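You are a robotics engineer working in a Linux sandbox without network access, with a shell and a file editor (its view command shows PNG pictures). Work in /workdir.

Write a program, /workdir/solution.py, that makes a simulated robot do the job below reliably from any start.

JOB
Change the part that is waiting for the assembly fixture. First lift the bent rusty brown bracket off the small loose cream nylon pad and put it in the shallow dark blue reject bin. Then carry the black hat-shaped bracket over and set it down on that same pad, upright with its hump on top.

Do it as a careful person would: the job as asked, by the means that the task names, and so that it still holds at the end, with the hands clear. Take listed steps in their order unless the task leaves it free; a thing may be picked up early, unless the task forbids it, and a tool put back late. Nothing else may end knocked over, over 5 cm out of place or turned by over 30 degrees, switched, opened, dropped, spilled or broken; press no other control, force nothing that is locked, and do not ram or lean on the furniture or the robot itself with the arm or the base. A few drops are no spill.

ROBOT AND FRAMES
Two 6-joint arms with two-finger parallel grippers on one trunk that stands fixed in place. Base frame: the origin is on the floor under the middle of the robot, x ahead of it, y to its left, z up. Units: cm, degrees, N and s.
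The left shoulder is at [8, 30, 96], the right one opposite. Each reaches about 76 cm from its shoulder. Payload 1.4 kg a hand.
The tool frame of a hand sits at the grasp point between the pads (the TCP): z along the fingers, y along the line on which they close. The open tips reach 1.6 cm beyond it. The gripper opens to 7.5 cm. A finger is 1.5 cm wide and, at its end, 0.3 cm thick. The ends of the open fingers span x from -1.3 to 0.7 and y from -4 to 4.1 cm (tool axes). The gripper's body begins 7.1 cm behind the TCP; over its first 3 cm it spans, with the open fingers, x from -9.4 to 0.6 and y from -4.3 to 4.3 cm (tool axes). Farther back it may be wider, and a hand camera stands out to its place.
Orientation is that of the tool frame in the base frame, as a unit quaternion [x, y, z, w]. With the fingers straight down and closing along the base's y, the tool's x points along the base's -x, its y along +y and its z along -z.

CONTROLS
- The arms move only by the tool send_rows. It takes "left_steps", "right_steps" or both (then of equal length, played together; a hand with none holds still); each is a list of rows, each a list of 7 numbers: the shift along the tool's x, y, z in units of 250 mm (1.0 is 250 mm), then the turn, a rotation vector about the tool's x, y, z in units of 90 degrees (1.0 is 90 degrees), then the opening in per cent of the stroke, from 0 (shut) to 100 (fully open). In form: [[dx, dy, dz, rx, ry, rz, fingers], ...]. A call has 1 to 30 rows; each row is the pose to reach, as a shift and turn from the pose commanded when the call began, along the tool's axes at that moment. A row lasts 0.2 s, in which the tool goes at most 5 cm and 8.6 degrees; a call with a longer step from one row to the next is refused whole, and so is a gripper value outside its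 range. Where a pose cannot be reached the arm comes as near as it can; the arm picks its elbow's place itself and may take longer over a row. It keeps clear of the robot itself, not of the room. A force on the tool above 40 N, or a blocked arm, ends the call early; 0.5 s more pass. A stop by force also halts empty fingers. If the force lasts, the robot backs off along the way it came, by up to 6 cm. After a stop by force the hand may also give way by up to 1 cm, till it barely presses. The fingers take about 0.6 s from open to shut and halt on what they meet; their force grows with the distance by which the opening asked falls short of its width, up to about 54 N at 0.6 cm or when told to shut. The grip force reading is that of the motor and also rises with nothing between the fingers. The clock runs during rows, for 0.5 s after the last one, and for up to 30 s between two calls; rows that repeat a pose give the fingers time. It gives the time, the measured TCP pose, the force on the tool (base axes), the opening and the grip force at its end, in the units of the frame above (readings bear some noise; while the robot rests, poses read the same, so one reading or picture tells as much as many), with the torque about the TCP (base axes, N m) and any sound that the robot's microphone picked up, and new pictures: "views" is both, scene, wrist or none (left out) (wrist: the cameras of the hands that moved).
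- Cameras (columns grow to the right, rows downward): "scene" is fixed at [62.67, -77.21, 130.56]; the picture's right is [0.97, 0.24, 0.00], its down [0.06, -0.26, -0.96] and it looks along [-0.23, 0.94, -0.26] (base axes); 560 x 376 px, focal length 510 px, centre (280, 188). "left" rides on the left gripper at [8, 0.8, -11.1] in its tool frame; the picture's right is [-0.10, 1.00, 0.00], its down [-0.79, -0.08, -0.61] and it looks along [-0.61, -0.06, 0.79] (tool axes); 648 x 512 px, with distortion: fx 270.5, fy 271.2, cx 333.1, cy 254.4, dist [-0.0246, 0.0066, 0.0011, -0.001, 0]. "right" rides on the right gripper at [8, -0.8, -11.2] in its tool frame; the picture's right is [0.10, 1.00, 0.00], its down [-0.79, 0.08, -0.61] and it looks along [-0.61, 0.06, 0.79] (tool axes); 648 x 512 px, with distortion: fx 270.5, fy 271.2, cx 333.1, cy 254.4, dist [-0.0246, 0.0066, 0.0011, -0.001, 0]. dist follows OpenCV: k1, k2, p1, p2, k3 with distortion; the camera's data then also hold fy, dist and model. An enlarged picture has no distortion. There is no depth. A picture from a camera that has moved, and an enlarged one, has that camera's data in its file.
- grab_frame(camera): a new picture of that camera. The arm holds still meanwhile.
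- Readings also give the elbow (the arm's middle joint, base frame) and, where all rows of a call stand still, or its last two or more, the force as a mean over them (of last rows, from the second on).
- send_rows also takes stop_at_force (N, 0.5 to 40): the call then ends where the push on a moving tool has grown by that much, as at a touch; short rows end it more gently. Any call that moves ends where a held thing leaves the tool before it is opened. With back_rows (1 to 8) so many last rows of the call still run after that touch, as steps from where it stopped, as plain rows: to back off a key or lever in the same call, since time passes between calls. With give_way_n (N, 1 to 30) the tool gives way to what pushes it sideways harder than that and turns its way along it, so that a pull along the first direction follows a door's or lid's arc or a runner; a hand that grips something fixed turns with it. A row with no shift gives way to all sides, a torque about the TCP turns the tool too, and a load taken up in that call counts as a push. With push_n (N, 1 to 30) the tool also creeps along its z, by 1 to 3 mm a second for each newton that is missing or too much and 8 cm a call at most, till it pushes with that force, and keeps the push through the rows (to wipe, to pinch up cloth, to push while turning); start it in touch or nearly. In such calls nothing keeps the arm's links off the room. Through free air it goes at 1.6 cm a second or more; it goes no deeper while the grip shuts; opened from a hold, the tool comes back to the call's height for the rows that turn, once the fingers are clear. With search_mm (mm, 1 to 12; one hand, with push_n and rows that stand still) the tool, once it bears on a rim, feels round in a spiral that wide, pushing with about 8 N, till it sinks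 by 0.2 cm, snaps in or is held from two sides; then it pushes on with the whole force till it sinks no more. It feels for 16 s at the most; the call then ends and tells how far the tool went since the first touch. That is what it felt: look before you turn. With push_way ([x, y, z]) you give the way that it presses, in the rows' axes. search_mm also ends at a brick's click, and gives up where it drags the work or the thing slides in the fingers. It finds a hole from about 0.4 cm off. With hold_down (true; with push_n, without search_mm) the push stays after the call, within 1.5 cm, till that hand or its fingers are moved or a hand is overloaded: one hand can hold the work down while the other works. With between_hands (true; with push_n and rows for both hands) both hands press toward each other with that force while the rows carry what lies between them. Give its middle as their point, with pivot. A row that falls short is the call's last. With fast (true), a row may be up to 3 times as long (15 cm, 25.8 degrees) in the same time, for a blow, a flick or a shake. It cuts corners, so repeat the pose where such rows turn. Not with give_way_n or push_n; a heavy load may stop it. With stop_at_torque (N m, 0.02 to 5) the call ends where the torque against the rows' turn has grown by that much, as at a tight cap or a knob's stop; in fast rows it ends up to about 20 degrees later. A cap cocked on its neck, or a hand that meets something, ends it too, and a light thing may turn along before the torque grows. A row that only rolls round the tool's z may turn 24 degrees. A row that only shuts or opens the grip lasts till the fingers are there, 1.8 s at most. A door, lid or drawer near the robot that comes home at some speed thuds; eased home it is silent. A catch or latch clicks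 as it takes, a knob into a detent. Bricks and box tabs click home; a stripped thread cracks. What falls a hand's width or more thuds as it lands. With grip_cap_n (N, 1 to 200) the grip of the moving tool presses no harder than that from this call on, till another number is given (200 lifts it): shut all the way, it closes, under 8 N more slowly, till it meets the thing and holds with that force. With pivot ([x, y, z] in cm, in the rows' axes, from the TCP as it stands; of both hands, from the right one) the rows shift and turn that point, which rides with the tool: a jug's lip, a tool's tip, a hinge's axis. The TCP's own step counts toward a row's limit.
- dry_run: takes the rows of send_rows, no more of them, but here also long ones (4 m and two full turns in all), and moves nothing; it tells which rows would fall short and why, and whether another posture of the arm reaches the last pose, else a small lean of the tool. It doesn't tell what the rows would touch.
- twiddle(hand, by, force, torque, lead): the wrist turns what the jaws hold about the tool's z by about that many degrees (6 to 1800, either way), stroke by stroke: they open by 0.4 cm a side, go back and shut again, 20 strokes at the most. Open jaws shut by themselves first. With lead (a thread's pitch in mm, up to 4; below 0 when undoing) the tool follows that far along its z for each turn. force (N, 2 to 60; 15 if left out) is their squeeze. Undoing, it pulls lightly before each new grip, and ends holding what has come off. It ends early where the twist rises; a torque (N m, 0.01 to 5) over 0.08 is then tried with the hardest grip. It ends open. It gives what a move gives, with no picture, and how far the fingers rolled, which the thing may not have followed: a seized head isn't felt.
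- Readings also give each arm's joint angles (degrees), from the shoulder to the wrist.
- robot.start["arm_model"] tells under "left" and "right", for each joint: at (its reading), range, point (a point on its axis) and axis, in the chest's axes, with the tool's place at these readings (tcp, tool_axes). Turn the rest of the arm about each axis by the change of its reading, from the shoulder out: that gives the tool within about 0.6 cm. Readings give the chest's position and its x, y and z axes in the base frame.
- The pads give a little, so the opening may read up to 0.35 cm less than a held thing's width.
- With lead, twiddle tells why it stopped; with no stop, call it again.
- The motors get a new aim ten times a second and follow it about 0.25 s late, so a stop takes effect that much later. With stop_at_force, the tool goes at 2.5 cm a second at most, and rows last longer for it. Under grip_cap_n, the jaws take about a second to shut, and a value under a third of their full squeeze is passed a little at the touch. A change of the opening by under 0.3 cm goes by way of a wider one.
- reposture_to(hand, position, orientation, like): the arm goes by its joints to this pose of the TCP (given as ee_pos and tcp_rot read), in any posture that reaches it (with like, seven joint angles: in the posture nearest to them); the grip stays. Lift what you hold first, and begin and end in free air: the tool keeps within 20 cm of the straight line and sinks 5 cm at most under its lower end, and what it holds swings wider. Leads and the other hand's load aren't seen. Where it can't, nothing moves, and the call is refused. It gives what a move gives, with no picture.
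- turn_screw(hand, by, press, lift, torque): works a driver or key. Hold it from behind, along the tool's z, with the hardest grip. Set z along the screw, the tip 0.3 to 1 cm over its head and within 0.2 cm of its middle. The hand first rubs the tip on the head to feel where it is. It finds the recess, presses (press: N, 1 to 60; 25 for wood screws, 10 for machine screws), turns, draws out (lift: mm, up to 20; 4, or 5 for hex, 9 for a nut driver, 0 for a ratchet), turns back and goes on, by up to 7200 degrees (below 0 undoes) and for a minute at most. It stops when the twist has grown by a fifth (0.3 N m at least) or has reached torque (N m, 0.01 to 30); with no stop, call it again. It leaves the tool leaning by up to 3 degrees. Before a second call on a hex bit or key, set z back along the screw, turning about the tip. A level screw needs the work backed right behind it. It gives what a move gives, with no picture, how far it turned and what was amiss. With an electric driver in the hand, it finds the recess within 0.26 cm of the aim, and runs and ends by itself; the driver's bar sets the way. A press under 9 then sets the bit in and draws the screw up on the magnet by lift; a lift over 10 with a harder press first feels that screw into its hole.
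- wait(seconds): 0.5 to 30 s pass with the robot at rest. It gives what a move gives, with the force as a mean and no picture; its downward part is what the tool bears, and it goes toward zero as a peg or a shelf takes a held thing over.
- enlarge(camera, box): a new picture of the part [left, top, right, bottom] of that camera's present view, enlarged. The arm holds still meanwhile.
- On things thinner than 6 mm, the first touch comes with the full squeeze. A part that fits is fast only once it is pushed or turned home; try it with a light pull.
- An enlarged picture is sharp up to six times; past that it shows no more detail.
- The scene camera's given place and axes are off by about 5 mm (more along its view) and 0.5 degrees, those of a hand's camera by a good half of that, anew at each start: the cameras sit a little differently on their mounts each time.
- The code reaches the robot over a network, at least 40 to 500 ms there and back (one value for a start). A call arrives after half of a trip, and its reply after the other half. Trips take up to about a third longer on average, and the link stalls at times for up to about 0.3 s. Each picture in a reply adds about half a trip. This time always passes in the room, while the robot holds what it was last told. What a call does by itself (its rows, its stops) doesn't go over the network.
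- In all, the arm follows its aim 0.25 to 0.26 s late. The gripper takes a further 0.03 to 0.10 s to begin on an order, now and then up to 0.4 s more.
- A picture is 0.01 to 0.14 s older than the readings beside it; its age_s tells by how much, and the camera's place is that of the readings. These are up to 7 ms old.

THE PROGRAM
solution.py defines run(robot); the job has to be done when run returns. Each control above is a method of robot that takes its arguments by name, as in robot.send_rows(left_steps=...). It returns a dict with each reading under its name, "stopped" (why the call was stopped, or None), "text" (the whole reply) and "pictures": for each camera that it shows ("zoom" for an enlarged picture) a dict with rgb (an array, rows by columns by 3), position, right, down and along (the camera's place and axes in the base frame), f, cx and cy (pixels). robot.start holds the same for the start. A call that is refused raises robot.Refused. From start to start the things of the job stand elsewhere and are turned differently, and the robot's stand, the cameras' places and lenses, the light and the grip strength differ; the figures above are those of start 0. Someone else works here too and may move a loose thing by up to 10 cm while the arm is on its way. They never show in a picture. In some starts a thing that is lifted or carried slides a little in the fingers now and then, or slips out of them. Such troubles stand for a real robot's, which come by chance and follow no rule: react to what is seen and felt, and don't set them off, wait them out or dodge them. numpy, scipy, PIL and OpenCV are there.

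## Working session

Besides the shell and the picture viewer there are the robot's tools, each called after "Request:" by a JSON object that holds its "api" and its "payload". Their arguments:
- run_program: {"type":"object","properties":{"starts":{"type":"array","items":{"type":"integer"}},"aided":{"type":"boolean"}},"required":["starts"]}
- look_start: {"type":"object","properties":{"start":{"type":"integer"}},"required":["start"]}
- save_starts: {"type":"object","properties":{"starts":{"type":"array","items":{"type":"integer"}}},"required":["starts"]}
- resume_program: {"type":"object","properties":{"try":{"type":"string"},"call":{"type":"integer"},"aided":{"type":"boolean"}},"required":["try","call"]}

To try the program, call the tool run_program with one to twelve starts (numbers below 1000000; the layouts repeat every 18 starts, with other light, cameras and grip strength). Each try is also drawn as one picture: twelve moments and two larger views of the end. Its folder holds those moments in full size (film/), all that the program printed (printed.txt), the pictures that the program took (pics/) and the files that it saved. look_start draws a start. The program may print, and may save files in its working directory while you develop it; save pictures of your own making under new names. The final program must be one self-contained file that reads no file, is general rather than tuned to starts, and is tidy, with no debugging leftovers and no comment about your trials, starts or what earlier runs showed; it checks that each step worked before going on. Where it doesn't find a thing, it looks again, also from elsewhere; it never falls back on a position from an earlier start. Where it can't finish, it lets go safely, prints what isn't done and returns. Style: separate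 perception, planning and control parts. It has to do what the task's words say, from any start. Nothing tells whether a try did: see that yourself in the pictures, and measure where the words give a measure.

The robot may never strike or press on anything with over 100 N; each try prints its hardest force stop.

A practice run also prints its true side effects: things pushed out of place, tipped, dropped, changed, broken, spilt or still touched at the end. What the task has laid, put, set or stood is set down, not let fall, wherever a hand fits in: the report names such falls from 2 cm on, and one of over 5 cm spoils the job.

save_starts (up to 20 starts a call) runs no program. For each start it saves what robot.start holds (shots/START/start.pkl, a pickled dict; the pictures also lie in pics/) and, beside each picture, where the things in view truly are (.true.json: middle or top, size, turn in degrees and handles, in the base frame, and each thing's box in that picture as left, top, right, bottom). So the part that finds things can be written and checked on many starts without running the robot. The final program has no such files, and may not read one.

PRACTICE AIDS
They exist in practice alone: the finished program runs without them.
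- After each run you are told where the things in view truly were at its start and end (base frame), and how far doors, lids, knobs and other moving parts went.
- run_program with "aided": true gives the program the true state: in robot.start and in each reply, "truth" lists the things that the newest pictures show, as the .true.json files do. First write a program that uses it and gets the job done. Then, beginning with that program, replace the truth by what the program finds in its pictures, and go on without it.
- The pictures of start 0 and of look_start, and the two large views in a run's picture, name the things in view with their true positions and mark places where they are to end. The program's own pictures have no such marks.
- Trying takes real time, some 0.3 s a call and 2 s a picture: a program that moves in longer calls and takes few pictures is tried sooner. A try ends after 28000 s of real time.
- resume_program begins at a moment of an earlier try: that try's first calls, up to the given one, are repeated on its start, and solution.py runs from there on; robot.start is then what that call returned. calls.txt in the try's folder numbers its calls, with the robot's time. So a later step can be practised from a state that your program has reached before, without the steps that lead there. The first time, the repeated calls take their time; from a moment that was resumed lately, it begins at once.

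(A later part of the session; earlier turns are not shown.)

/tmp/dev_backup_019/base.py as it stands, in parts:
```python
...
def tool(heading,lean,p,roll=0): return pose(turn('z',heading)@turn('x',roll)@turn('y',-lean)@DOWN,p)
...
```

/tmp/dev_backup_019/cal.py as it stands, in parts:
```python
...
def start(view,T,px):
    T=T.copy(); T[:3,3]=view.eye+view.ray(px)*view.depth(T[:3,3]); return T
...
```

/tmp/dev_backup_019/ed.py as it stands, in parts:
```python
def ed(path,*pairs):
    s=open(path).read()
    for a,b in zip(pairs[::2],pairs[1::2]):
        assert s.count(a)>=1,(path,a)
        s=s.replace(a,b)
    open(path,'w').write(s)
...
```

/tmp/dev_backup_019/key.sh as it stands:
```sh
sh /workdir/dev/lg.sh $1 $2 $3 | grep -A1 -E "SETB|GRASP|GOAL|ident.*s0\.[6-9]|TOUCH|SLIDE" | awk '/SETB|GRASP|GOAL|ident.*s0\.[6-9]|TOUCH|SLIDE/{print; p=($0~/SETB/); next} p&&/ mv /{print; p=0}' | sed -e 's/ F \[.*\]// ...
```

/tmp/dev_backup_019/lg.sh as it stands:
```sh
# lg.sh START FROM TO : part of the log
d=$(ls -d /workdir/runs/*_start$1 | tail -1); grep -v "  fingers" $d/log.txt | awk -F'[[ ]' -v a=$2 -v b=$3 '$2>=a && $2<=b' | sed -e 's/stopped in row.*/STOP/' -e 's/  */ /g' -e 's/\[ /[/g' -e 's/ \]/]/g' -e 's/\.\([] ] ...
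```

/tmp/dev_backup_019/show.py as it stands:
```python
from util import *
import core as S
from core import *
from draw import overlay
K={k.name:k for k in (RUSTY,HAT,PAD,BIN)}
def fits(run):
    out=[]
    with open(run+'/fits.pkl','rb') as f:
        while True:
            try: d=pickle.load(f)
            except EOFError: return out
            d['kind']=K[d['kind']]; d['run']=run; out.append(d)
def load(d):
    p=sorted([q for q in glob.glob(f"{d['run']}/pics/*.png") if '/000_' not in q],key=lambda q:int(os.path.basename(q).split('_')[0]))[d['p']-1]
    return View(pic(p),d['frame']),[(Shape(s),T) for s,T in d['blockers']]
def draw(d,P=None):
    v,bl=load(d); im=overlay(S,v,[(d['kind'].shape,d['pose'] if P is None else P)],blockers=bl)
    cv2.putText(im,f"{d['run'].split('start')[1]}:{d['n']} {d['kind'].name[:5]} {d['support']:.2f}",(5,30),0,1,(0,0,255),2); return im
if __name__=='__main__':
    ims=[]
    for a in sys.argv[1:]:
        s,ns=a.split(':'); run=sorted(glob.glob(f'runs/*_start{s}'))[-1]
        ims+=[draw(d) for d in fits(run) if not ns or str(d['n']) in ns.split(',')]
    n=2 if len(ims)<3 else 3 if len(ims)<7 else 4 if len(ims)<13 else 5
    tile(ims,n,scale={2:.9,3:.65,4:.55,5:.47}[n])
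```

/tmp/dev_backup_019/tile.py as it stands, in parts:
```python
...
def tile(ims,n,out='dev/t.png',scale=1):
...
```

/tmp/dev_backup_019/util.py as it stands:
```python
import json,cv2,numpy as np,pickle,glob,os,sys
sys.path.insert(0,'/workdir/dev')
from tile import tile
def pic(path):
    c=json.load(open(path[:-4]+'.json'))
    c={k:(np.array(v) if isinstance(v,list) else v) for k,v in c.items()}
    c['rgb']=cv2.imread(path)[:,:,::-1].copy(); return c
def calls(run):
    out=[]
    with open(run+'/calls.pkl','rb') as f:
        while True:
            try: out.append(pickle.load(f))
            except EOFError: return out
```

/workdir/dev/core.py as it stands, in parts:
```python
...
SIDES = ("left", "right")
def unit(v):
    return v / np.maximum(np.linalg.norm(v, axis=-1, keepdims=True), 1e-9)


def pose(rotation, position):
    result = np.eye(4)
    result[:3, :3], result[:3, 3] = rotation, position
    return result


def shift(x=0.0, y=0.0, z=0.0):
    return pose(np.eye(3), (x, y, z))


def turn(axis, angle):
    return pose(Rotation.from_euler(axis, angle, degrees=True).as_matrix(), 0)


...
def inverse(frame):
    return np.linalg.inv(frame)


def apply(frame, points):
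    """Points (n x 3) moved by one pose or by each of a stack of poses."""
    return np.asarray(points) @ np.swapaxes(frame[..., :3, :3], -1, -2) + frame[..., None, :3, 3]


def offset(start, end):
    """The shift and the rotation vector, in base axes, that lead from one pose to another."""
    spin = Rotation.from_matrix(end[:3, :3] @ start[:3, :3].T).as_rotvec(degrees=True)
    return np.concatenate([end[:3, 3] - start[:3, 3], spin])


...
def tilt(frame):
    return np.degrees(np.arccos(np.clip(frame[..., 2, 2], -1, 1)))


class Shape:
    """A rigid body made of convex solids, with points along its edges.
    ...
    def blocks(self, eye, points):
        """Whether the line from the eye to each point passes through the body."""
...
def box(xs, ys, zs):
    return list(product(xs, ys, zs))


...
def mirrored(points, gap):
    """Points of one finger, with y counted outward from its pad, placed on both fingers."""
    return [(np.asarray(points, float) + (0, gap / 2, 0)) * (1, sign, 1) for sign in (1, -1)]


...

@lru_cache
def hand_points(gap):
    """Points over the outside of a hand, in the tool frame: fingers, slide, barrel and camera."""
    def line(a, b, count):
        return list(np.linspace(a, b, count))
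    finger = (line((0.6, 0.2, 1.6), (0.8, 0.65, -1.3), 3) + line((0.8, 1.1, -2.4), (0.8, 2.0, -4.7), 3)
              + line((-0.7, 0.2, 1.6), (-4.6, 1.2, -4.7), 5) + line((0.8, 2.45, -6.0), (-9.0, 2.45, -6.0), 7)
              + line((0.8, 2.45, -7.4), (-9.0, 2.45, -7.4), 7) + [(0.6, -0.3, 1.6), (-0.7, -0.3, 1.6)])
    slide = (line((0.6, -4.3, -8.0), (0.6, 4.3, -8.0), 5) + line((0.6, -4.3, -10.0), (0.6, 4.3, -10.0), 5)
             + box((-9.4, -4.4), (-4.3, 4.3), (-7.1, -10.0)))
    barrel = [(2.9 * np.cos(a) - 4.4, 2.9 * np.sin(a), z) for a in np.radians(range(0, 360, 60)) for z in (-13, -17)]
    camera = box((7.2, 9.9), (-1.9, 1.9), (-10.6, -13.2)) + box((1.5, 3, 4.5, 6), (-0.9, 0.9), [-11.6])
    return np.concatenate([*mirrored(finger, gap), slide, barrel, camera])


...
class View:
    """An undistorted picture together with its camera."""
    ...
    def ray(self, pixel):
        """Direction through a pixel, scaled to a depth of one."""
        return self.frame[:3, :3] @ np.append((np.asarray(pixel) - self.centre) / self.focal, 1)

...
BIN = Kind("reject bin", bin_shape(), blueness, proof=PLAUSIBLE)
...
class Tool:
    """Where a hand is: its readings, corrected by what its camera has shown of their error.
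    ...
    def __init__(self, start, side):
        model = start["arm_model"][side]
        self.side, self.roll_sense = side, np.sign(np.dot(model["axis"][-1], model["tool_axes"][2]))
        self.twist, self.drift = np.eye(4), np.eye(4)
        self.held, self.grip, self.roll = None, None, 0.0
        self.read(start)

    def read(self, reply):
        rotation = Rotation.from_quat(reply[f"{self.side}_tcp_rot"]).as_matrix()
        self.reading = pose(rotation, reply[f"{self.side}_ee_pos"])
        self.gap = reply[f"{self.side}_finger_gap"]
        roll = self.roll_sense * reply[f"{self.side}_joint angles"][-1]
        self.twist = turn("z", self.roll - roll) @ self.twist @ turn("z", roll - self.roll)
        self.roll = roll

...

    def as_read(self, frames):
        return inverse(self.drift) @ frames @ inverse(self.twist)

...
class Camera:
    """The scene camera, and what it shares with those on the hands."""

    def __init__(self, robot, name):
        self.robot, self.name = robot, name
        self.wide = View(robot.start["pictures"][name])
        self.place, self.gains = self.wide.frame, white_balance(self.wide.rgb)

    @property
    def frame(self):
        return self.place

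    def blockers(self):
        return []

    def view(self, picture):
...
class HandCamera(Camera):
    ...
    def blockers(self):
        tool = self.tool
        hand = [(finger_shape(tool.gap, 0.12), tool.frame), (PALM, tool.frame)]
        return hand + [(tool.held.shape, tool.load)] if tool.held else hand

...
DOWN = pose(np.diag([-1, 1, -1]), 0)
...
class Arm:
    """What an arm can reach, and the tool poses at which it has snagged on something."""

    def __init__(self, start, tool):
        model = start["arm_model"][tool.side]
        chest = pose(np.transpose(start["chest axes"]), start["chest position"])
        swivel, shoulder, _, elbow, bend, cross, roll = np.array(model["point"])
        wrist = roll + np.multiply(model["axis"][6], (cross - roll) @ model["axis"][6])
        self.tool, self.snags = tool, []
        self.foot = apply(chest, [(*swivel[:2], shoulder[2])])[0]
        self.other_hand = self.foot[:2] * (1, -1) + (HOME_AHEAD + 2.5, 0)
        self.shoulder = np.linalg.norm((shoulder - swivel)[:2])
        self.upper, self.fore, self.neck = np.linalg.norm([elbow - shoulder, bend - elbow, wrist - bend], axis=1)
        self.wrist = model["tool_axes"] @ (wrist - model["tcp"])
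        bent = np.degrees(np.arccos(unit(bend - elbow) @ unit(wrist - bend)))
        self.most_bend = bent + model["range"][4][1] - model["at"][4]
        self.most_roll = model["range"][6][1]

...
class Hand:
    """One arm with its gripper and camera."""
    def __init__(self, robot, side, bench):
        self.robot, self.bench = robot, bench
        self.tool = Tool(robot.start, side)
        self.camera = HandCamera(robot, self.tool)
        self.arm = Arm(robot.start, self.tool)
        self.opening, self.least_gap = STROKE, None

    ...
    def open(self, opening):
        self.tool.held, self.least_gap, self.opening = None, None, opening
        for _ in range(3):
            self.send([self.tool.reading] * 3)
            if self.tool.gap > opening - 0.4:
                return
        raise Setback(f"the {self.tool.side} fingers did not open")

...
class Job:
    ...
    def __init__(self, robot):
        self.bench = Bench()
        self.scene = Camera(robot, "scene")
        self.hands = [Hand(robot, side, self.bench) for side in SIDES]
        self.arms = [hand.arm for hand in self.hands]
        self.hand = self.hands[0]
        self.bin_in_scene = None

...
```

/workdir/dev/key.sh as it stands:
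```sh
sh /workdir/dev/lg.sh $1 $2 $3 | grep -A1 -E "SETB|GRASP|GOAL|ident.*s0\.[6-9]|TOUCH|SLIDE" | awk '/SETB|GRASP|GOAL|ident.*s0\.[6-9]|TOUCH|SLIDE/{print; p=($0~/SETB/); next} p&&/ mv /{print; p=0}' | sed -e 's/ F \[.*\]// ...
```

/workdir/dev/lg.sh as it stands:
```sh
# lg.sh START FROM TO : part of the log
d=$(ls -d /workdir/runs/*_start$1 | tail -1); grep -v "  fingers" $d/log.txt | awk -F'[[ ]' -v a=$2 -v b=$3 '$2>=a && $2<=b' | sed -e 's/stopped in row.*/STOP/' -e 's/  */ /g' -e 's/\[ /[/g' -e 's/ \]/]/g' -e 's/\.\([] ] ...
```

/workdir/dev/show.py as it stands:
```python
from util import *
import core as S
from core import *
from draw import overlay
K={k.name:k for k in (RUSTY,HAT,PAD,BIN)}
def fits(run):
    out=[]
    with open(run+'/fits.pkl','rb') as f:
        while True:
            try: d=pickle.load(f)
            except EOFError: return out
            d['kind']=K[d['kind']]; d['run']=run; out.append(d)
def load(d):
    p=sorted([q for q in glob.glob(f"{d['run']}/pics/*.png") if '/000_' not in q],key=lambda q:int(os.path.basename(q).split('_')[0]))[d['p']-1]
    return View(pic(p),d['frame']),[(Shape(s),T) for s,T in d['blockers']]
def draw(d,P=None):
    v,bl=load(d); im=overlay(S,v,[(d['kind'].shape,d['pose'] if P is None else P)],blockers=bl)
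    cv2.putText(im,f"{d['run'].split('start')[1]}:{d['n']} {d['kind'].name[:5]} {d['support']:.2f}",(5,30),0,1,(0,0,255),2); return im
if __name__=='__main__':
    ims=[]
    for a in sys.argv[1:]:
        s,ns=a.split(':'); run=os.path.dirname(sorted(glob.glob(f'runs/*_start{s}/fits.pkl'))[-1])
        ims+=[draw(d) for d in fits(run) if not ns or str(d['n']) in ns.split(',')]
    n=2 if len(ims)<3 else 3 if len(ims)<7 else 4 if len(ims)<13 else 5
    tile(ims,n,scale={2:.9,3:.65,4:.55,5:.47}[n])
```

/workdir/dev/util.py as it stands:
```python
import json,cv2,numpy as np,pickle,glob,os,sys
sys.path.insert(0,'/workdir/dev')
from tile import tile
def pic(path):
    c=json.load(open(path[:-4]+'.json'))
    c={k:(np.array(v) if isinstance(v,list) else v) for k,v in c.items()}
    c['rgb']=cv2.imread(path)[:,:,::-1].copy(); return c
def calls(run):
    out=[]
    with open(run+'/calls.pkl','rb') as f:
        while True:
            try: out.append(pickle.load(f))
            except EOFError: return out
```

```bash
cd /workdir && sh dev/key.sh 1048 0 400 | grep -E "SETB|GRASP|GOAL|TOUCH| mv " | head -40; echo; sh dev/key.sh 1028 0 400 | grep -v GOAL | head -24
```

```text
[14 12s] GRASP rusty right [56.5 -2.5 93.1] h1 r-9 l44 op6.2 c0.0 sp3.1 rm3.0
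[18 41s] GRASP rusty right [58.3 -6.7 92.5] h-3 r10 l40 op7.5 c1.6 sp2.9 rm2.8
[35 67s] GOAL None [50.9 -9.8 92.9] h58 r10 l28 [50.3 -8.9 92.3] y-28 t16 c5.1 sp2.7 rm2.4
[41 78s] GOAL None [50.9 -9.7 93.6] h60 r1 l28 [50.3 -8.9 92.9] y-26 t22 c4.0 sp3.2 rm3.4
[50 92s] TOUCH True above 0.95 leeway 2.5 load [50.2 -8.8 93.9] y-26 t21
[57 107s] GRASP rusty left [49.4 -8.6 92] h-33 r0 l36 op6.4 c0.0 sp2.6 rm4.2
[61 116s] GRASP rusty left [49.4 -8.6 92] h-33 r0 l36 op6.4 c0.0 sp2.2 rm4.2
[64 123s] SETBACK the rusty is not where it was
[65 128s] mv l 15 [49.3 -8.5 104] h-33 r-2 l46 err [0.1 0.1 -1.6] 2 gap 6.41 
[72 134s] GRASP rusty left [43.6 -16 92] h-40 r-0 l40 op6.4 c0.0 sp2.6 rm3.7
[76 147s] GRASP rusty left [43.6 -16 92] h-40 r-0 l40 op6.4 c0.0 sp1.7 rm3.7
[86 163s] GOAL reject bin [53.4 52.7 92.8] h78 r-12 l42 [53.7 53.1 91.9] y78 t12 c2.0 sp5.8 rm2.8
[91 176s] GOAL reject bin [53.5 41.3 93.5] h78 r-12 l38 [53.9 41.5 91.9] y78 t12 c1.2 sp4.3 rm3.1
[94 182s] GOAL reject bin [53.5 41.3 93.5] h79 r-12 l37 [53.9 41.5 91.9] y78 t12 c0.5 sp4.2 rm3.0
[96 190s] SETBACK the left hand has met something
[97 191s] mv l 3 [53.7 41.5 104] h78 r-15 l40 err [0.1 -0 -1] 1 gap 4.29 
[99 191s] GOAL reject bin [50.3 39.3 93.6] h78 r-0 l28 [50.3 39.2 91.9] y78 t10 c1.6 sp3.5 rm2.5
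[100 194s] GOAL reject bin [50.3 39.3 93.6] h78 r-0 l28 [50.3 39.2 91.9] y78 t10 c1.4 sp3.5 rm2.5
[105 199s] GOAL reject bin [50.3 39.2 93.6] h78 r-0 l28 [50.3 39.2 91.9] y78 t10 c1.2 sp3.4 rm2.5
[108 211s] SETBACK the left hand has met something
[109 213s] mv l 6 [50.9 40.5 104] h78 r-7 l36 err [0 -0.1 -2.7] 4 gap 4.29 
[110 215s] SETBACK the left hand did not get through (it fell short)
[111 217s] mv l 5 [50.7 39.5 104] h77 r-8 l33 err [0.1 0 -2.2] 3 gap 4.29 
[114 218s] GOAL reject bin [49.1 34.2 93.1] h76 r-0 l38 [49.2 34.4 91.5] y76 t0 c1.0 sp3.4 rm3.4
[118 223s] GOAL reject bin [47.6 28.4 93.1] h70 r-0 l38 [47.7 28.6 91.5] y70 t0 c1.2 sp3.2 rm3.4
[121 226s] GOAL reject bin [47.6 28.4 93.1] h70 r-0 l38 [47.7 28.6 91.5] y70 t0 c0.4 sp3.2 rm3.4
[132 247s] TOUCH True above -0.04 leeway 2.5 load [48 28.6 91.4] y70 t1
[139 263s] GRASP hat right [50 -30.7 91.9] h-67 r0 l40 op6.4 c0.0 sp5.1 rm3.7
[144 271s] GRASP hat right [50 -30.7 91.9] h-67 r-0 l40 op6.4 c0.0 sp4.6 rm3.7
[156 290s] GOAL pad [56.7 -3.3 93.5] h36 r-1 l40 [57.3 -2.9 92.5] y-143 t0 c1.7 sp4.1 rm3.1
[163 304s] GOAL pad [56.8 -3.2 93.6] h37 r-1 l43 [57.3 -2.9 92.5] y-143 t0 c0.5 sp3.0 rm3.3
[166 308s] GOAL pad [57.1 -5 93.6] h32 r-1 l43 [57.6 -4.7 92.5] y-148 t0 c0.5 sp4.2 rm3.6
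[177 327s] TOUCH True above 0.01 leeway 0.9 load [58.3 -4.4 92.5] y-148 t3

[6 10s] identify reject bin [53.5 15.2 95] y-11 t0 s0.71 v1.00 
[9 10s] identify rusty [63.7 -13.2 91.5] y-89 t11 s0.68 v1.00 
[10 10s] identify rusty [62.3 12.3 94] y-46 t9 s0.63 v0.46 
[12 10s] identify hat [51.6 -19.1 90.8] y58 t1 s0.86 v1.00 
[13 10s] GRASP rusty right [62.9 -13 93.2] h1 r-11 l44 op6.2 c0.0 sp2.9 rm2.5
[17 38s] GRASP rusty right [62.9 -13 93.2] h1 r-11 l44 op6.2 c0.0 sp3.3 rm2.5
[41 82s] TOUCH True above -0.88 leeway 2.5 load [49.3 -9.1 90.7] y-0 t10
[47 99s] GRASP rusty left [48.9 -9.2 91.9] h-0 r-0 l44 op6.4 c0.0 sp2.3 rm2.0
[51 108s] SETBACK the rusty is not where it was
[52 113s] mv l 11 [49 -9.5 104] h-1 r-6 l52 err [0.1 -0.2 -1.8] 2 gap 6.41 
[59 128s] identify rusty [58.6 -6.5 91.1] y1 t1 s0.98 v1.00 
[60 128s] GRASP rusty right [58.6 -7.4 92.3] h91 r0 l52 op6.2 c0.0 sp-0.4 rm1.0
[64 151s] GRASP rusty right [58.7 -8.3 92.5] h91 r0 l55 op6.2 c2.5 sp-0.2 rm0.4
[71 165s] SETBACK the rusty is not where it was
[72 171s] mv r 19 [58.7 -8.4 104] h91 r-14 l61 err [0.1 0.1 -1.4] 1 gap 6.15 
[78 180s] identify rusty [58.4 -6 91.5] y0 t1 s0.71 v1.00 
[79 180s] GRASP rusty right [58.4 -6.9 92.4] h90 r0 l48 op6.2 c0.0 sp-0.1 rm1.8
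[83 201s] GRASP rusty right [58.4 -6.9 92.3] h90 r0 l52 op6.2 c0.0 sp-0.4 rm1.0
[107 242s] TOUCH True above -0.56 leeway 2.5 load [49.2 -9.4 91.4] y-0 t24
[113 260s] GRASP rusty left [48.1 -9.7 91.9] h1 r-0 l44 op6.4 c0.0 sp2.2 rm2.5
[117 269s] GRASP rusty left [48.1 -9.7 91.9] h1 r-0 l44 op6.4 c0.0 sp1.8 rm2.5
[144 322s] TOUCH True above -0.44 leeway 2.5 load [53.7 10.6 91] y-83 t0
[149 337s] GRASP hat right [51.2 -19.6 91.9] h58 r0 l40 op6.4 c0.0 sp7.6 rm3.7
[178 384s] TOUCH True above 0.25 leeway 0.9 load [63.8 -13.4 92.7] y37 t1
```

View /workdir/runs/044_start1048/film.png

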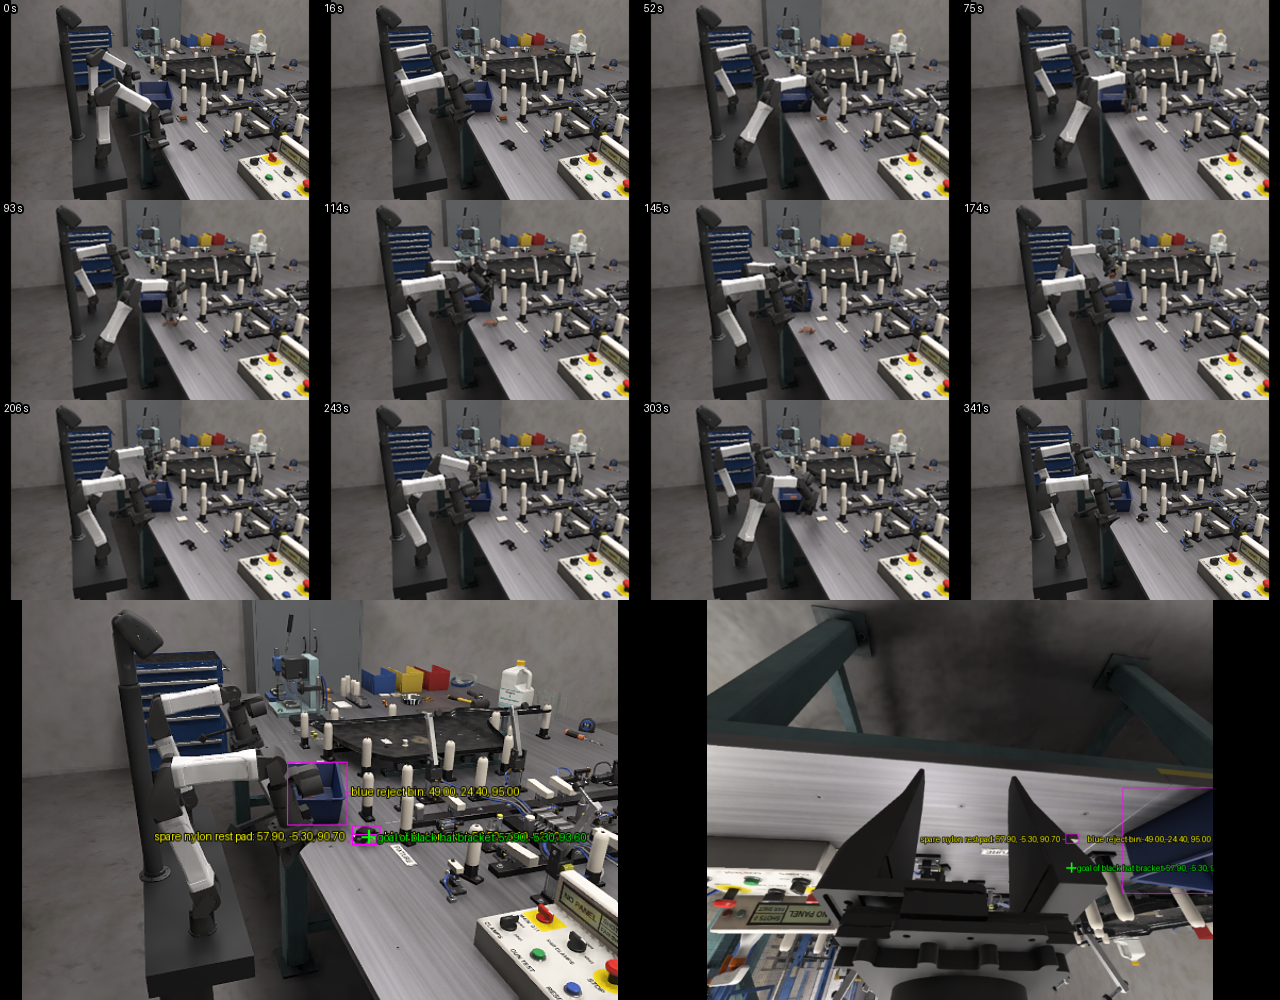

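```bash
cd /workdir && sh dev/lg.sh 1048 0 400 | grep -A1 -E "(track|identify) reject" | grep -E "reject|align" | grep -v GOAL | cut -c1-100; python3 - <<'E'
import sys; sys.path.insert(0,'dev')
from show import *
F=[d for d in fits('runs/044_start1048') if d['kind'] is BIN and d['name']=='identify']
tile([draw(d) for d in F][:15],5,scale=.5)
E
```

```text
[7 12s] identify reject bin [48.3 26.2 96.8] y167 t1 s0.52 v0.80 
[8 12s] identify reject bin [49.5 30 95] y168 t2 s0.47 v1.00 
[9 12s] identify reject bin [50.1 31.6 94.3] y168 t2 s0.48 v1.00 
[14 12s] track reject bin [49.3 29.3 95.4] y168 t2 s0.43 v1.00 d[1.1 3 -1.4] [1 0 0]
[14 12s] identify reject bin [49.6 30.2 94.9] y-12 t2 s0.46 v1.00 
[22 48s] track reject bin [50 30.3 94.8] y166 t2 s0.47 v1.01 d[1.7 4.1 -2] [1 0 -1]
[22 48s] identify reject bin [49.9 30.6 92.7] y-13 t7 s0.59 v1.00 
[35 67s] track reject bin [51.1 31.8 90.2] y-16 t11 s0.38 v1.00 d[1.2 1.1 -2.5] [-4 -0 -3]
[35 67s] identify reject bin [52.4 38 86.5] y166 t6 s0.49 v0.98 
[40 78s] track reject bin [52.4 37.8 86.3] y164 t6 s0.38 v1.00 d[0.1 -0.3 -0.1] [0 -2 -2]
[40 78s] identify reject bin [54.2 46 82.7] y166 t4 s0.49 v1.00 
[54 96s] track reject bin [50.8 38.9 89.6] y168 t3 s0.48 v0.81 d[-1.6 0.9 3.1] [3 1 2]
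[54 96s] identify reject bin [52.7 48.7 85.3] y-12 t1 s0.59 v0.99 
[60 116s] track reject bin [54.7 46.7 86.7] y-8 t1 s0.28 v1.00 d[2 -2.1 1.4] [-1 -0 4]
[60 116s] identify reject bin [41.6 53.2 80.9] y83 t4 s0.39 v1.00 
[66 128s] track reject bin [54.8 46.7 86.2] y-8 t3 s0.30 v0.99 d[2.1 -2 0.9] [-2 -0 4]
[66 128s] identify reject bin [39.6 40 88.3] y84 t7 s0.38 v0.90 
[72 134s] track reject bin [54.7 46 86.2] y-8 t2 s0.37 v1.00 d[1.9 -2.7 0.9] [-1 -0 4]
[72 134s] identify reject bin [53.6 41.1 88.3] y171 t3 s0.39 v1.00 
[75 147s] track reject bin [54.4 47.2 88.9] y-8 t2 s0.34 v1.00 d[1.7 -1.5 3.6] [3 -1 4]
[75 147s] identify reject bin [52.7 37.4 90.3] y172 t3 s0.32 v1.00 
[86 163s] track reject bin [55.3 48.6 86] y-9 t2 s0.31 v0.90 d[2.6 -0.1 0.7] [-1 -2 3]
[86 163s] identify reject bin [54.7 50.5 88.7] y-7 t2 s0.36 v1.02 
[90 176s] track reject bin [55.2 48.5 86.1] y-9 t2 s0.33 v1.00 d[2.5 -0.2 0.8] [-1 -1 3]
[90 176s] identify reject bin [52 37.3 92.2] y168 t3 s0.45 v1.00 
[91 176s] track reject bin [50.2 40.1 98.9] y168 t25 s0.66 v0.18 d[-1.8 2.8 3.9] [19 17 -3]
[93 182s] track reject bin [52.3 38.3 91.8] y168 t4 s0.47 v1.00 d[0.3 1 -0.4] [0 -0 0]
[93 182s] identify reject bin [51 34.5 93.4] y168 t3 s0.41 v1.01 
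[94 182s] track reject bin [55.6 33.6 92.8] y155 t27 s0.61 v0.47 d[3.6 -3.8 -2.2] [-27 6 -14]
[98 191s] track reject bin [52.3 38.1 91.9] y168 t4 s0.44 v1.00 d[0.3 0.8 -0.4] [0 -0 0]
[98 191s] identify reject bin [50.6 33.4 93.8] y168 t3 s0.41 v1.01 
[104 199s] track reject bin [52.5 38.7 91.6] y168 t4 s0.44 v1.00 d[0.5 1.4 -0.6] [0 -0 -0]
[104 199s] identify reject bin [49.5 29.9 95.2] y168 t2 s0.46 v1.00 
[105 199s] track reject bin [48.9 34.3 93.3] y175 t28 s0.64 v0.49 d[-3.1 -3 -1.7] [-22 17 10]
[107 206s] track reject bin [52.4 38.4 91.8] y168 t4 s0.43 v1.00 d[0.4 1.1 -0.5] [0 -0 0]
[107 206s] identify reject bin [50.9 34.3 93.5] y168 t3 s0.41 v1.02 
[113 218s] track reject bin [52.1 37.7 92.2] y173 t4 s0.44 v1.00 d[0.2 0.4 -0.1] [0 1 5]
[113 218s] identify reject bin [49.1 29.8 95.5] y166 t2 s0.57 v1.00 
[118 223s] track reject bin [46.5 23.8 95.4] y160 t4 s0.96 v0.33 d[-2.6 -6 0.4] [-1 3 -6]
[118 223s] align l SLID drift [-1.2 -1 0.3] twist [6 -0 4]
[121 226s] track reject bin [47.6 23.5 95] y160 t0 s0.89 v0.43 d[0.4 -0.5 0] [-0 0 -0]
[121 226s] align l same drift [-1.8 -0.5 0.2] twist [6 -0 4]
[143 271s] track reject bin [48.3 27.5 96.7] y165 t3 s0.42 v1.00 d[-0.8 -2.3 1.2] [0 -1 -1]
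[143 271s] identify reject bin [55.8 38.3 86.1] y77 t9 s0.60 v1.14 
[156 290s] track reject bin [56.5 40.2 84.2] y81 t15 s0.35 v1.01 d[0.6 2 -2] [-6 3 3]
[156 290s] identify reject bin [47.4 29.8 95.6] y-8 t4 s0.44 v1.00 
[162 304s] track reject bin [49.3 30.3 95.1] y-14 t2 s0.26 v1.01 d[1.9 0.6 -0.6] [-1 -2 -6]
[162 304s] identify reject bin [38.1 18.2 98.9] y76 t1 s0.42 v1.00 
[165 308s] track reject bin [49.3 30.8 94.7] y-14 t3 s0.42 v1.00 d[1.9 1 -0.9] [-1 -0 -5]
[165 308s] identify reject bin [51 37.1 88.7] y168 t3 s0.52 v1.00 
```

View /workdir/dev/t.png

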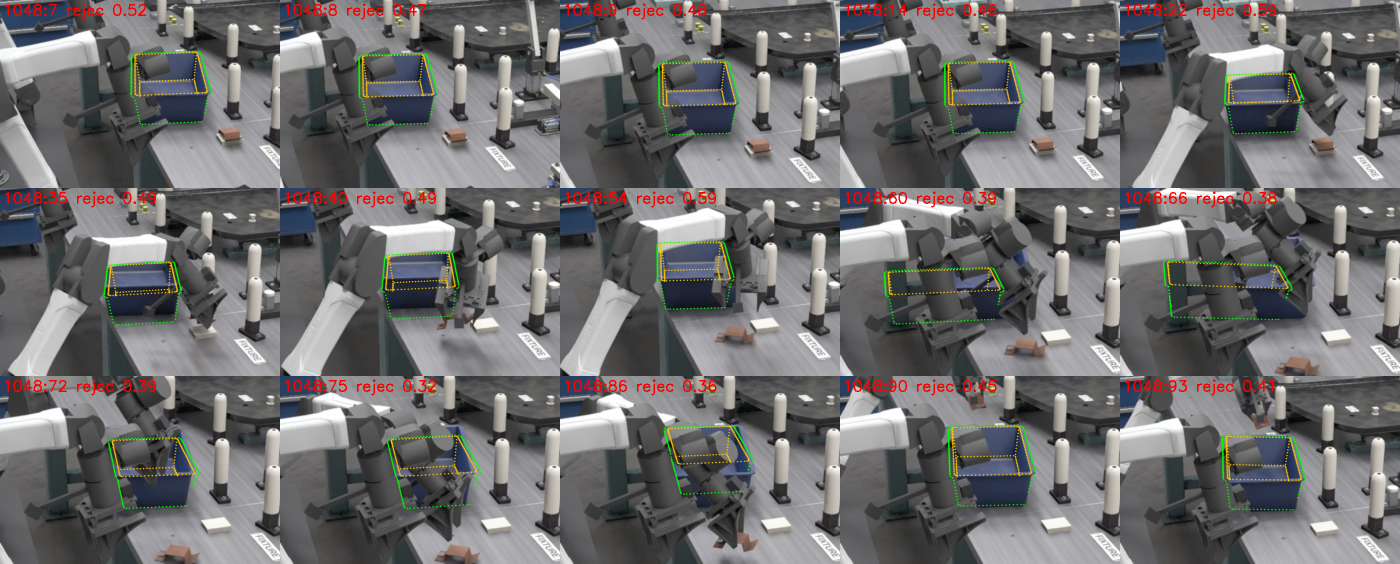

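```bash
cd /workdir && sed -n '1,3p;14,16p' runs/044_start1048/calls.txt | cut -c1-200; python3 - <<'E'
import sys; sys.path.insert(0,'dev')
from show import *
np.set_printoptions(suppress=True,linewidth=200)
for s in (1048,0):
    st=pickle.load(open(f'shots/{s}/start.pkl','rb')); m=st['arm_model']['right']
    if s: print({k:np.round(v,2).tolist() for k,v in m.items()})
    print(st['right_joint angles'],st['right_elbow'],st['chest position'],np.round(m['point'][0],1))
E=np.array([json.load(open(p))['position'] for p in glob.glob('shots/*/pics/000_scene.json')]); print(len(E)); print(np.percentile(E,[0,5,10,25,50,75,90,95,100],axis=0).T.round())
E
grep -h -B1 -A1 "track reject" runs/03[236789]*/log.txt runs/044*/log.txt | grep -A1 "track reject" | grep -E "align|GOAL" | awk '{print $3,$5}' | sort | uniq -c
```

```text
1 1.8 s send_rows
2 4.7 s send_rows
3 6.7 s send_rows
14 21.3 s enlarge
15 39.3 s send_rows
16 41.1 s send_rows
      5 GOAL bin
      4 align SLID
     68 align sameTraceback (most recent call last):
  File "<stdin>", line 6, in <module>
    return _wrapfunc(a, 'round', decimals=decimals, out=out)
    return _wrapit(obj, method, *args, **kwds)
    result = getattr(arr, method)(*args, **kwds)
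numpy._core._exceptions._UFuncOutputCastingError: Cannot cast ufunc 'multiply' output from dtype('float64') to dtype('bool') with casting rule 'same_kind'
```

```bash
cd /workdir && python3 - <<'E'
import sys; sys.path.insert(0,'dev')
from show import *
np.set_printoptions(suppress=True,linewidth=200)
for s in (1048,0):
    st=pickle.load(open(f'shots/{s}/start.pkl','rb')); m=st['arm_model']['right']
    if s: print({k:np.round(np.array(v,float),2).tolist() for k,v in m.items()})
    print(st['right_joint angles'],st['right_elbow'],st['chest position'],np.round(m['point'][0],1))
E=np.array([json.load(open(p))['position'] for p in glob.glob('shots/*/pics/000_scene.json')]); print(len(E)); print(np.percentile(E,[0,5,10,25,50,75,90,95,100],axis=0).T.round())
print([(p.split('/')[1],*np.round(json.load(open(p))['position']).astype(int).tolist()) for p in glob.glob('shots/*/pics/000_scene.json') if json.load(open(p))['position'][0]<48])
E
```

```text
{'at': [0.21, 9.12, 0.0, 117.26, 54.46, 89.96, -0.17], 'range': [[-148.0, 173.0], [-88.0, 118.0], [0.0, 0.0], [2.0, 175.0], [-88.0, 88.0], [2.0, 178.0], [-118.0, 118.0]], 'point': [[6.0, -30.0, -4.09], [8.0, -29.99, 0.0], [8.0, -29.99, 0.0], [12.18, -29.98, 26.07], [35.47, -29.89, 16.37], [39.31, -29.88, 8.91], [35.31, -29.89, 5.44]], 'axis': [[0.0, 0.0, 1.0], [-0.0, 1.0, 0.0], [0.0, 0.0, 0.0], [-0.0, 1.0, 0.0], [-0.0, 1.0, 0.0], [-1.0, -0.0, 0.01], [-0.01, 0.0, -1.0]], 'slides': [0.0, 0.0, 0.0, 0.0, 0.0, 0.0, 0.0], 'tcp': [30.72, -29.91, -7.59], 'tool_axes': [[-1.0, -0.01, 0.01], [-0.01, 1.0, 0.0], [-0.01, 0.0, -1.0]]}
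[0.2, 9.1, 0.0, 117.3, 54.5, 90.0, -0.2] [12.21, -30.01, 122.1] [0.02, -0.0, 95.99] [  6.  -30.   -4.1]
[-0.2, 7.9, 0.0, 118.2, 53.1, 89.6, -0.3] [11.59, -29.99, 122.2] [-0.02, -0.01, 95.98] [  6.  -30.   -4.1]
139
[[   1.   37.   49.   77.  113.  124.  137.  152.  171.]
 [-146.  -93.  -86.  -76.  -39.   -0.   39.   54.  127.]
 [ 123.  127.  129.  133.  140.  146.  149.  156.  171.]]
[('1070', 37, -76, 143), ('1048', 1, -146, 171), ('126', 43, -77, 139), ('117', 7, 127, 150), ('121', 44, -81, 134), ('1035', 23, 95, 145), ('1010', 44, -80, 139), ('1023', 19, -72, 146), ('1079', 29, -81, 143), ('1017', 21, -72, 147), ('1066', 37, -83, 140), ('1036', 46, -92, 130), ('1', 36, -73, 148)]
```

```bash
cd /workdir && cat > dev/t33.py <<'E'
from show import *
L=[]
for run in sorted(glob.glob('runs/0[1-9]*')):
    if int(run[5:8])<15 or not os.path.exists(run+'/fits.pkl'): continue
    L+=[d for d in fits(run) if d['kind'] is BIN and d['name']=='track' and d['frame'][2,3]<121]
print(len(L)); print(np.percentile([[d['support'],d['seen'],tilt(d['pose'])] for d in L],[0,2,5,10,25,50,75,90,95,100],axis=0).T.round(2))
B=[d for d in L if d['support']<=.68 or d['seen']<=.3 or tilt(d['pose'])>10]
for d in B: print(d['run'][5:],d['n'],f"s{d['support']:.2f} v{d['seen']:.2f} t{tilt(d['pose']):.0f}",offset(d['guess'],d['pose'])[:3].round())
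tile([draw(d) for d in B][-20:],5,scale=.45)
E
python3 dev/t33.py
```

```text
180
[[ 0.61  0.66  0.7   0.8   0.84  0.9   0.94  0.96  0.97  0.97]
 [ 0.18  0.31  0.34  0.36  0.38  0.4   0.43  0.48  0.53  0.83]
 [ 0.07  0.17  0.26  0.36  0.81  1.37  2.63  4.46  5.94 27.99]]
015_start4 146 s0.63 v0.83 t5 [ 2. -2. -1.]
016_start207 59 s0.66 v0.43 t5 [ 3. -1.  0.]
018_start206 53 s0.97 v0.35 t12 [ 1.  0. -1.]
030_start199 85 s0.96 v0.27 t4 [ 1. -0.  0.]
036_start308 69 s0.73 v0.26 t3 [1. 2. 0.]
036_start309 94 s0.66 v0.48 t2 [ 1.  1. -0.]
044_start1048 91 s0.66 v0.18 t25 [-2.  3.  4.]
044_start1048 94 s0.61 v0.47 t27 [ 4. -4. -2.]
044_start1048 105 s0.64 v0.49 t28 [-3. -3. -2.]
```

View /workdir/dev/t.png

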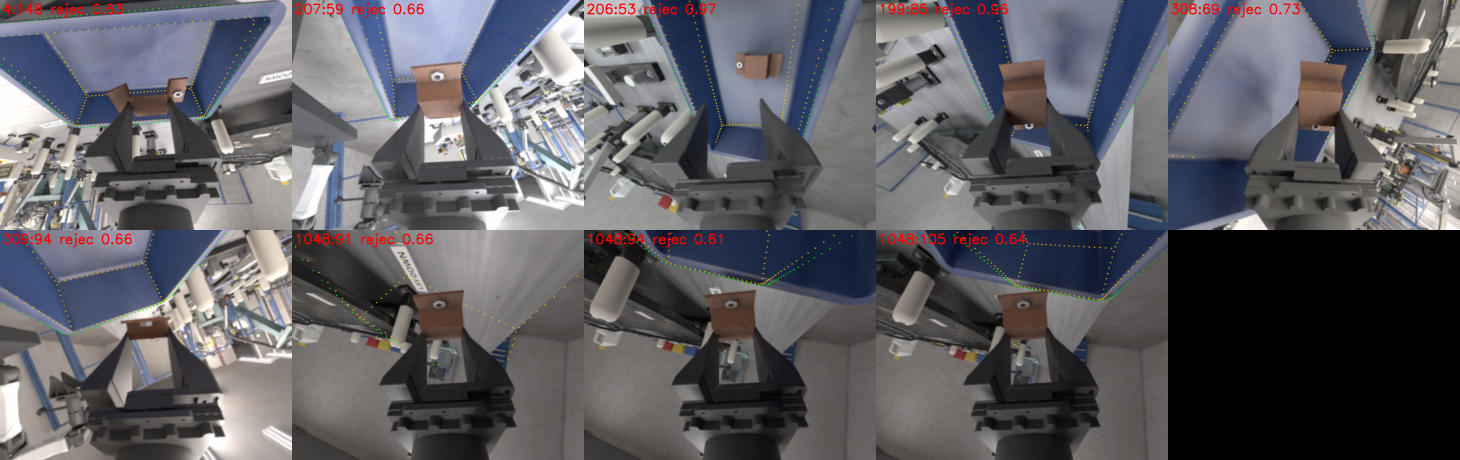

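```bash
cd /workdir && cp dev/core.py /tmp/core_before_arms.py && python3 - <<'E'
import sys; sys.path.insert(0,'dev')
from ed import *
ed('dev/p1_geometry.py','''@lru_cache
def hand_points(gap):
    """Points over the outside of a hand, in the tool frame: fingers, slide, barrel and camera."""
''','''def hand_parts(gap):
    """Points over the outside of a hand, in the tool frame: each finger, the slide, the barrel and the camera."""
''','''    return np.concatenate([*mirrored(finger, gap), slide, barrel, camera])
''','''    return [*mirrored(finger, gap), slide, barrel, camera]


@lru_cache
def hand_points(gap):
    return np.concatenate(hand_parts(gap))


def swollen(points, radius):
    """Points whose hull stands out from that of the given ones by about a radius."""
    ball = unit(np.vstack([np.eye(3), -np.eye(3), box((-1, 1), (-1, 1), (-1, 1))]))
    return (np.asarray(points)[:, None] + 1.1 * radius * ball).reshape(-1, 3)


def joint_points(model, angles):
    """Where an arm's joints are at the given angles, in the chest's frame."""
    frame, points = np.eye(4), []
    for point, axis, angle in zip(model["point"], model["axis"], np.subtract(angles, model["at"])):
        points.append(apply(frame, [point])[0])
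        spin = Rotation.from_rotvec(np.multiply(axis, angle), degrees=True).as_matrix()
        frame = frame @ pose(spin, point - spin @ point)
    return points
''')
ed('dev/p4_state.py',
'''        model = start["arm_model"][side]
        self.side, self.roll_sense = side, np.sign(np.dot(model["axis"][-1], model["tool_axes"][2]))
''','''        self.side, self.model = side, start["arm_model"][side]
        self.chest = pose(np.transpose(start["chest axes"]), start["chest position"])
        self.roll_sense = np.sign(np.dot(self.model["axis"][-1], self.model["tool_axes"][2]))
''',
'''        self.gap = reply[f"{self.side}_finger_gap"]
        roll = self.roll_sense * reply[f"{self.side}_joint angles"][-1]
''','''        self.gap, self.angles = reply[f"{self.side}_finger_gap"], reply[f"{self.side}_joint angles"]
        roll = self.roll_sense * self.angles[-1]
''',
'''    def as_read(self, frames):''','''    def bodies(self):
        """Rough shapes, each with its pose, of the arm, its hand and what that holds."""
        joints = joint_points(self.model, self.angles)
        arm = Shape([swollen(link, 5.0) for link in zip(joints, joints[1:])])
        hand = Shape([swollen(part, 1.0) for part in hand_parts(self.gap)])
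        return [(arm, self.chest), (hand, self.frame)] + ([(self.held.shape, self.load)] if self.held else [])

    def as_read(self, frames):''',
'''    """The scene camera, and what it shares with those on the hands."""

    def __init__(self, robot, name):
        self.robot, self.name = robot, name
''','''    """The scene camera, whose view the arms may block, and what it shares with those on the hands."""

    def __init__(self, robot, name, tools=()):
        self.robot, self.name, self.tools = robot, name, tools
''',
'''    def blockers(self):
        return []
''','''    def blockers(self):
        return [body for tool in self.tools for body in tool.bodies()]
''')
ed('dev/p5_plan.py','''    def __init__(self, start, tool):
        model = start["arm_model"][tool.side]
        chest = pose(np.transpose(start["chest axes"]), start["chest position"])
''','''    def __init__(self, tool):
        model = tool.model
''','apply(chest, [(*swivel','apply(tool.chest, [(*swivel')
ed('dev/p6_control.py','Arm(robot.start, self.tool)','Arm(self.tool)')
ed('dev/p7_job.py','''        self.scene = Camera(robot, "scene")
        self.hands = [Hand(robot, side, self.bench) for side in SIDES]
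''','''        self.hands = [Hand(robot, side, self.bench) for side in SIDES]
        self.scene = Camera(robot, "scene", [hand.tool for hand in self.hands])
''')
E
sh dev/build.sh
cat > dev/seq.py <<'E'
from show import *
import re
from scipy.optimize import least_squares
ST=pickle.load(open('shots/0/start.pkl','rb'))
def fk(m,q):
    F=np.eye(4)
    for p,a,d in zip(m['point'],m['axis'],np.subtract(q,m['at'])):
        R=Rotation.from_rotvec(np.multiply(a,d),degrees=True).as_matrix(); F=F@pose(R,p-R@p)
    return F@pose(np.transpose(m['tool_axes']),m['tcp'])
def tool_at(side,T,gap):
    t=Tool(ST,side); t.reading=T; t.gap=gap
    t.angles=least_squares(lambda q:offset(t.chest@fk(t.model,q),T)*(1,1,1,.3,.3,.3),np.array(t.model['at'],float),xtol=1e-3,ftol=1e-3).x
    return t
def true_bin(s):
    t=[t for t in json.load(open(f'shots/{s%18}/pics/000_scene.true.json')) if 'bin' in t['name']][0]
    return shift(*t['centre'])@turn('z',t['yaw'])
def sequence(run):
    """(call, picture path, {side:(frame,gap)}) for scene pictures"""
    ps=sorted([q for q in glob.glob(f"{run}/pics/*.png") if '/000_' not in q],key=lambda q:int(os.path.basename(q).split('_')[0]))
    ns=[int(l.split()[0]) for l in open(run+'/calls.txt') if 'enlarge' in l or 'grab' in l]
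    mv=[]
    for l in open(run+'/log.txt'):
        m=re.match(r'\[(\d+) \S+\s+mv (\w) \d+ \[(.*?)\] h(\S+) r(\S+) l(\S+) err \[(.*?)\] \d+ gap (\S+)',l)
        if m: mv.append((int(m[1]),{'l':'left','r':'right'}[m[2]],pose(Rotation.from_euler('ZXY',[float(m[4]),float(m[5]),-float(m[6])],degrees=True).as_matrix(),np.array(m[3].split(),float)+np.array(m[7].split(),float))@DOWN,float(m[8])))
    eye=json.load(open(run+'/pics/000_scene.json'))['position']
    return [(n,p,{s:(T,g) for k,s,T,g in mv if k<n}) for n,p in zip(ns,ps) if np.allclose(json.load(open(p[:-4]+'.json'))['position'],eye,atol=.1)]
def bodies(state): return [b for s,(T,g) in state.items() for b in tool_at(s,T,g).bodies()]
if __name__=='__main__':
    import time
    ims=[]
    for run,ns in (('runs/044_start1048',(14,22,54,66,86)),('runs/044_start1010',None),('runs/044_start1028',None)):
        Q=sequence(run); Q=[q for q in Q if q[0] in ns] if ns else Q[-10::2]
        for n,p,state in Q:
            v=View(pic(p)); B=bodies(state); im=cv2.imread(p)
            g=np.array([(x,y) for x in range(0,v.size[0],7) for y in range(0,v.size[1],7)]); P=np.array([v.eye+300*v.ray(x) for x in g]); hid=np.zeros(len(g),bool)
            for sh,T in B:
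                L=apply(inverse(T),np.vstack([v.eye,P])); hid|=sh.blocks(L[0],L[1:])
            for x in g[hid]: cv2.circle(im,tuple(map(int,x)),1,(0,0,255),-1)
            ims.append(im)
    print([b[0].planes.shape for b in B]); t=Tool(ST,'left'); t0=time.time(); t.bodies(); print(time.time()-t0)
    tile(ims,5,scale=.55)
E
python3 dev/seq.py
```

```text
[(6, 32, 4), (5, 48, 4), (6, 34, 4), (5, 48, 4)]
0.0063517093658447266
```

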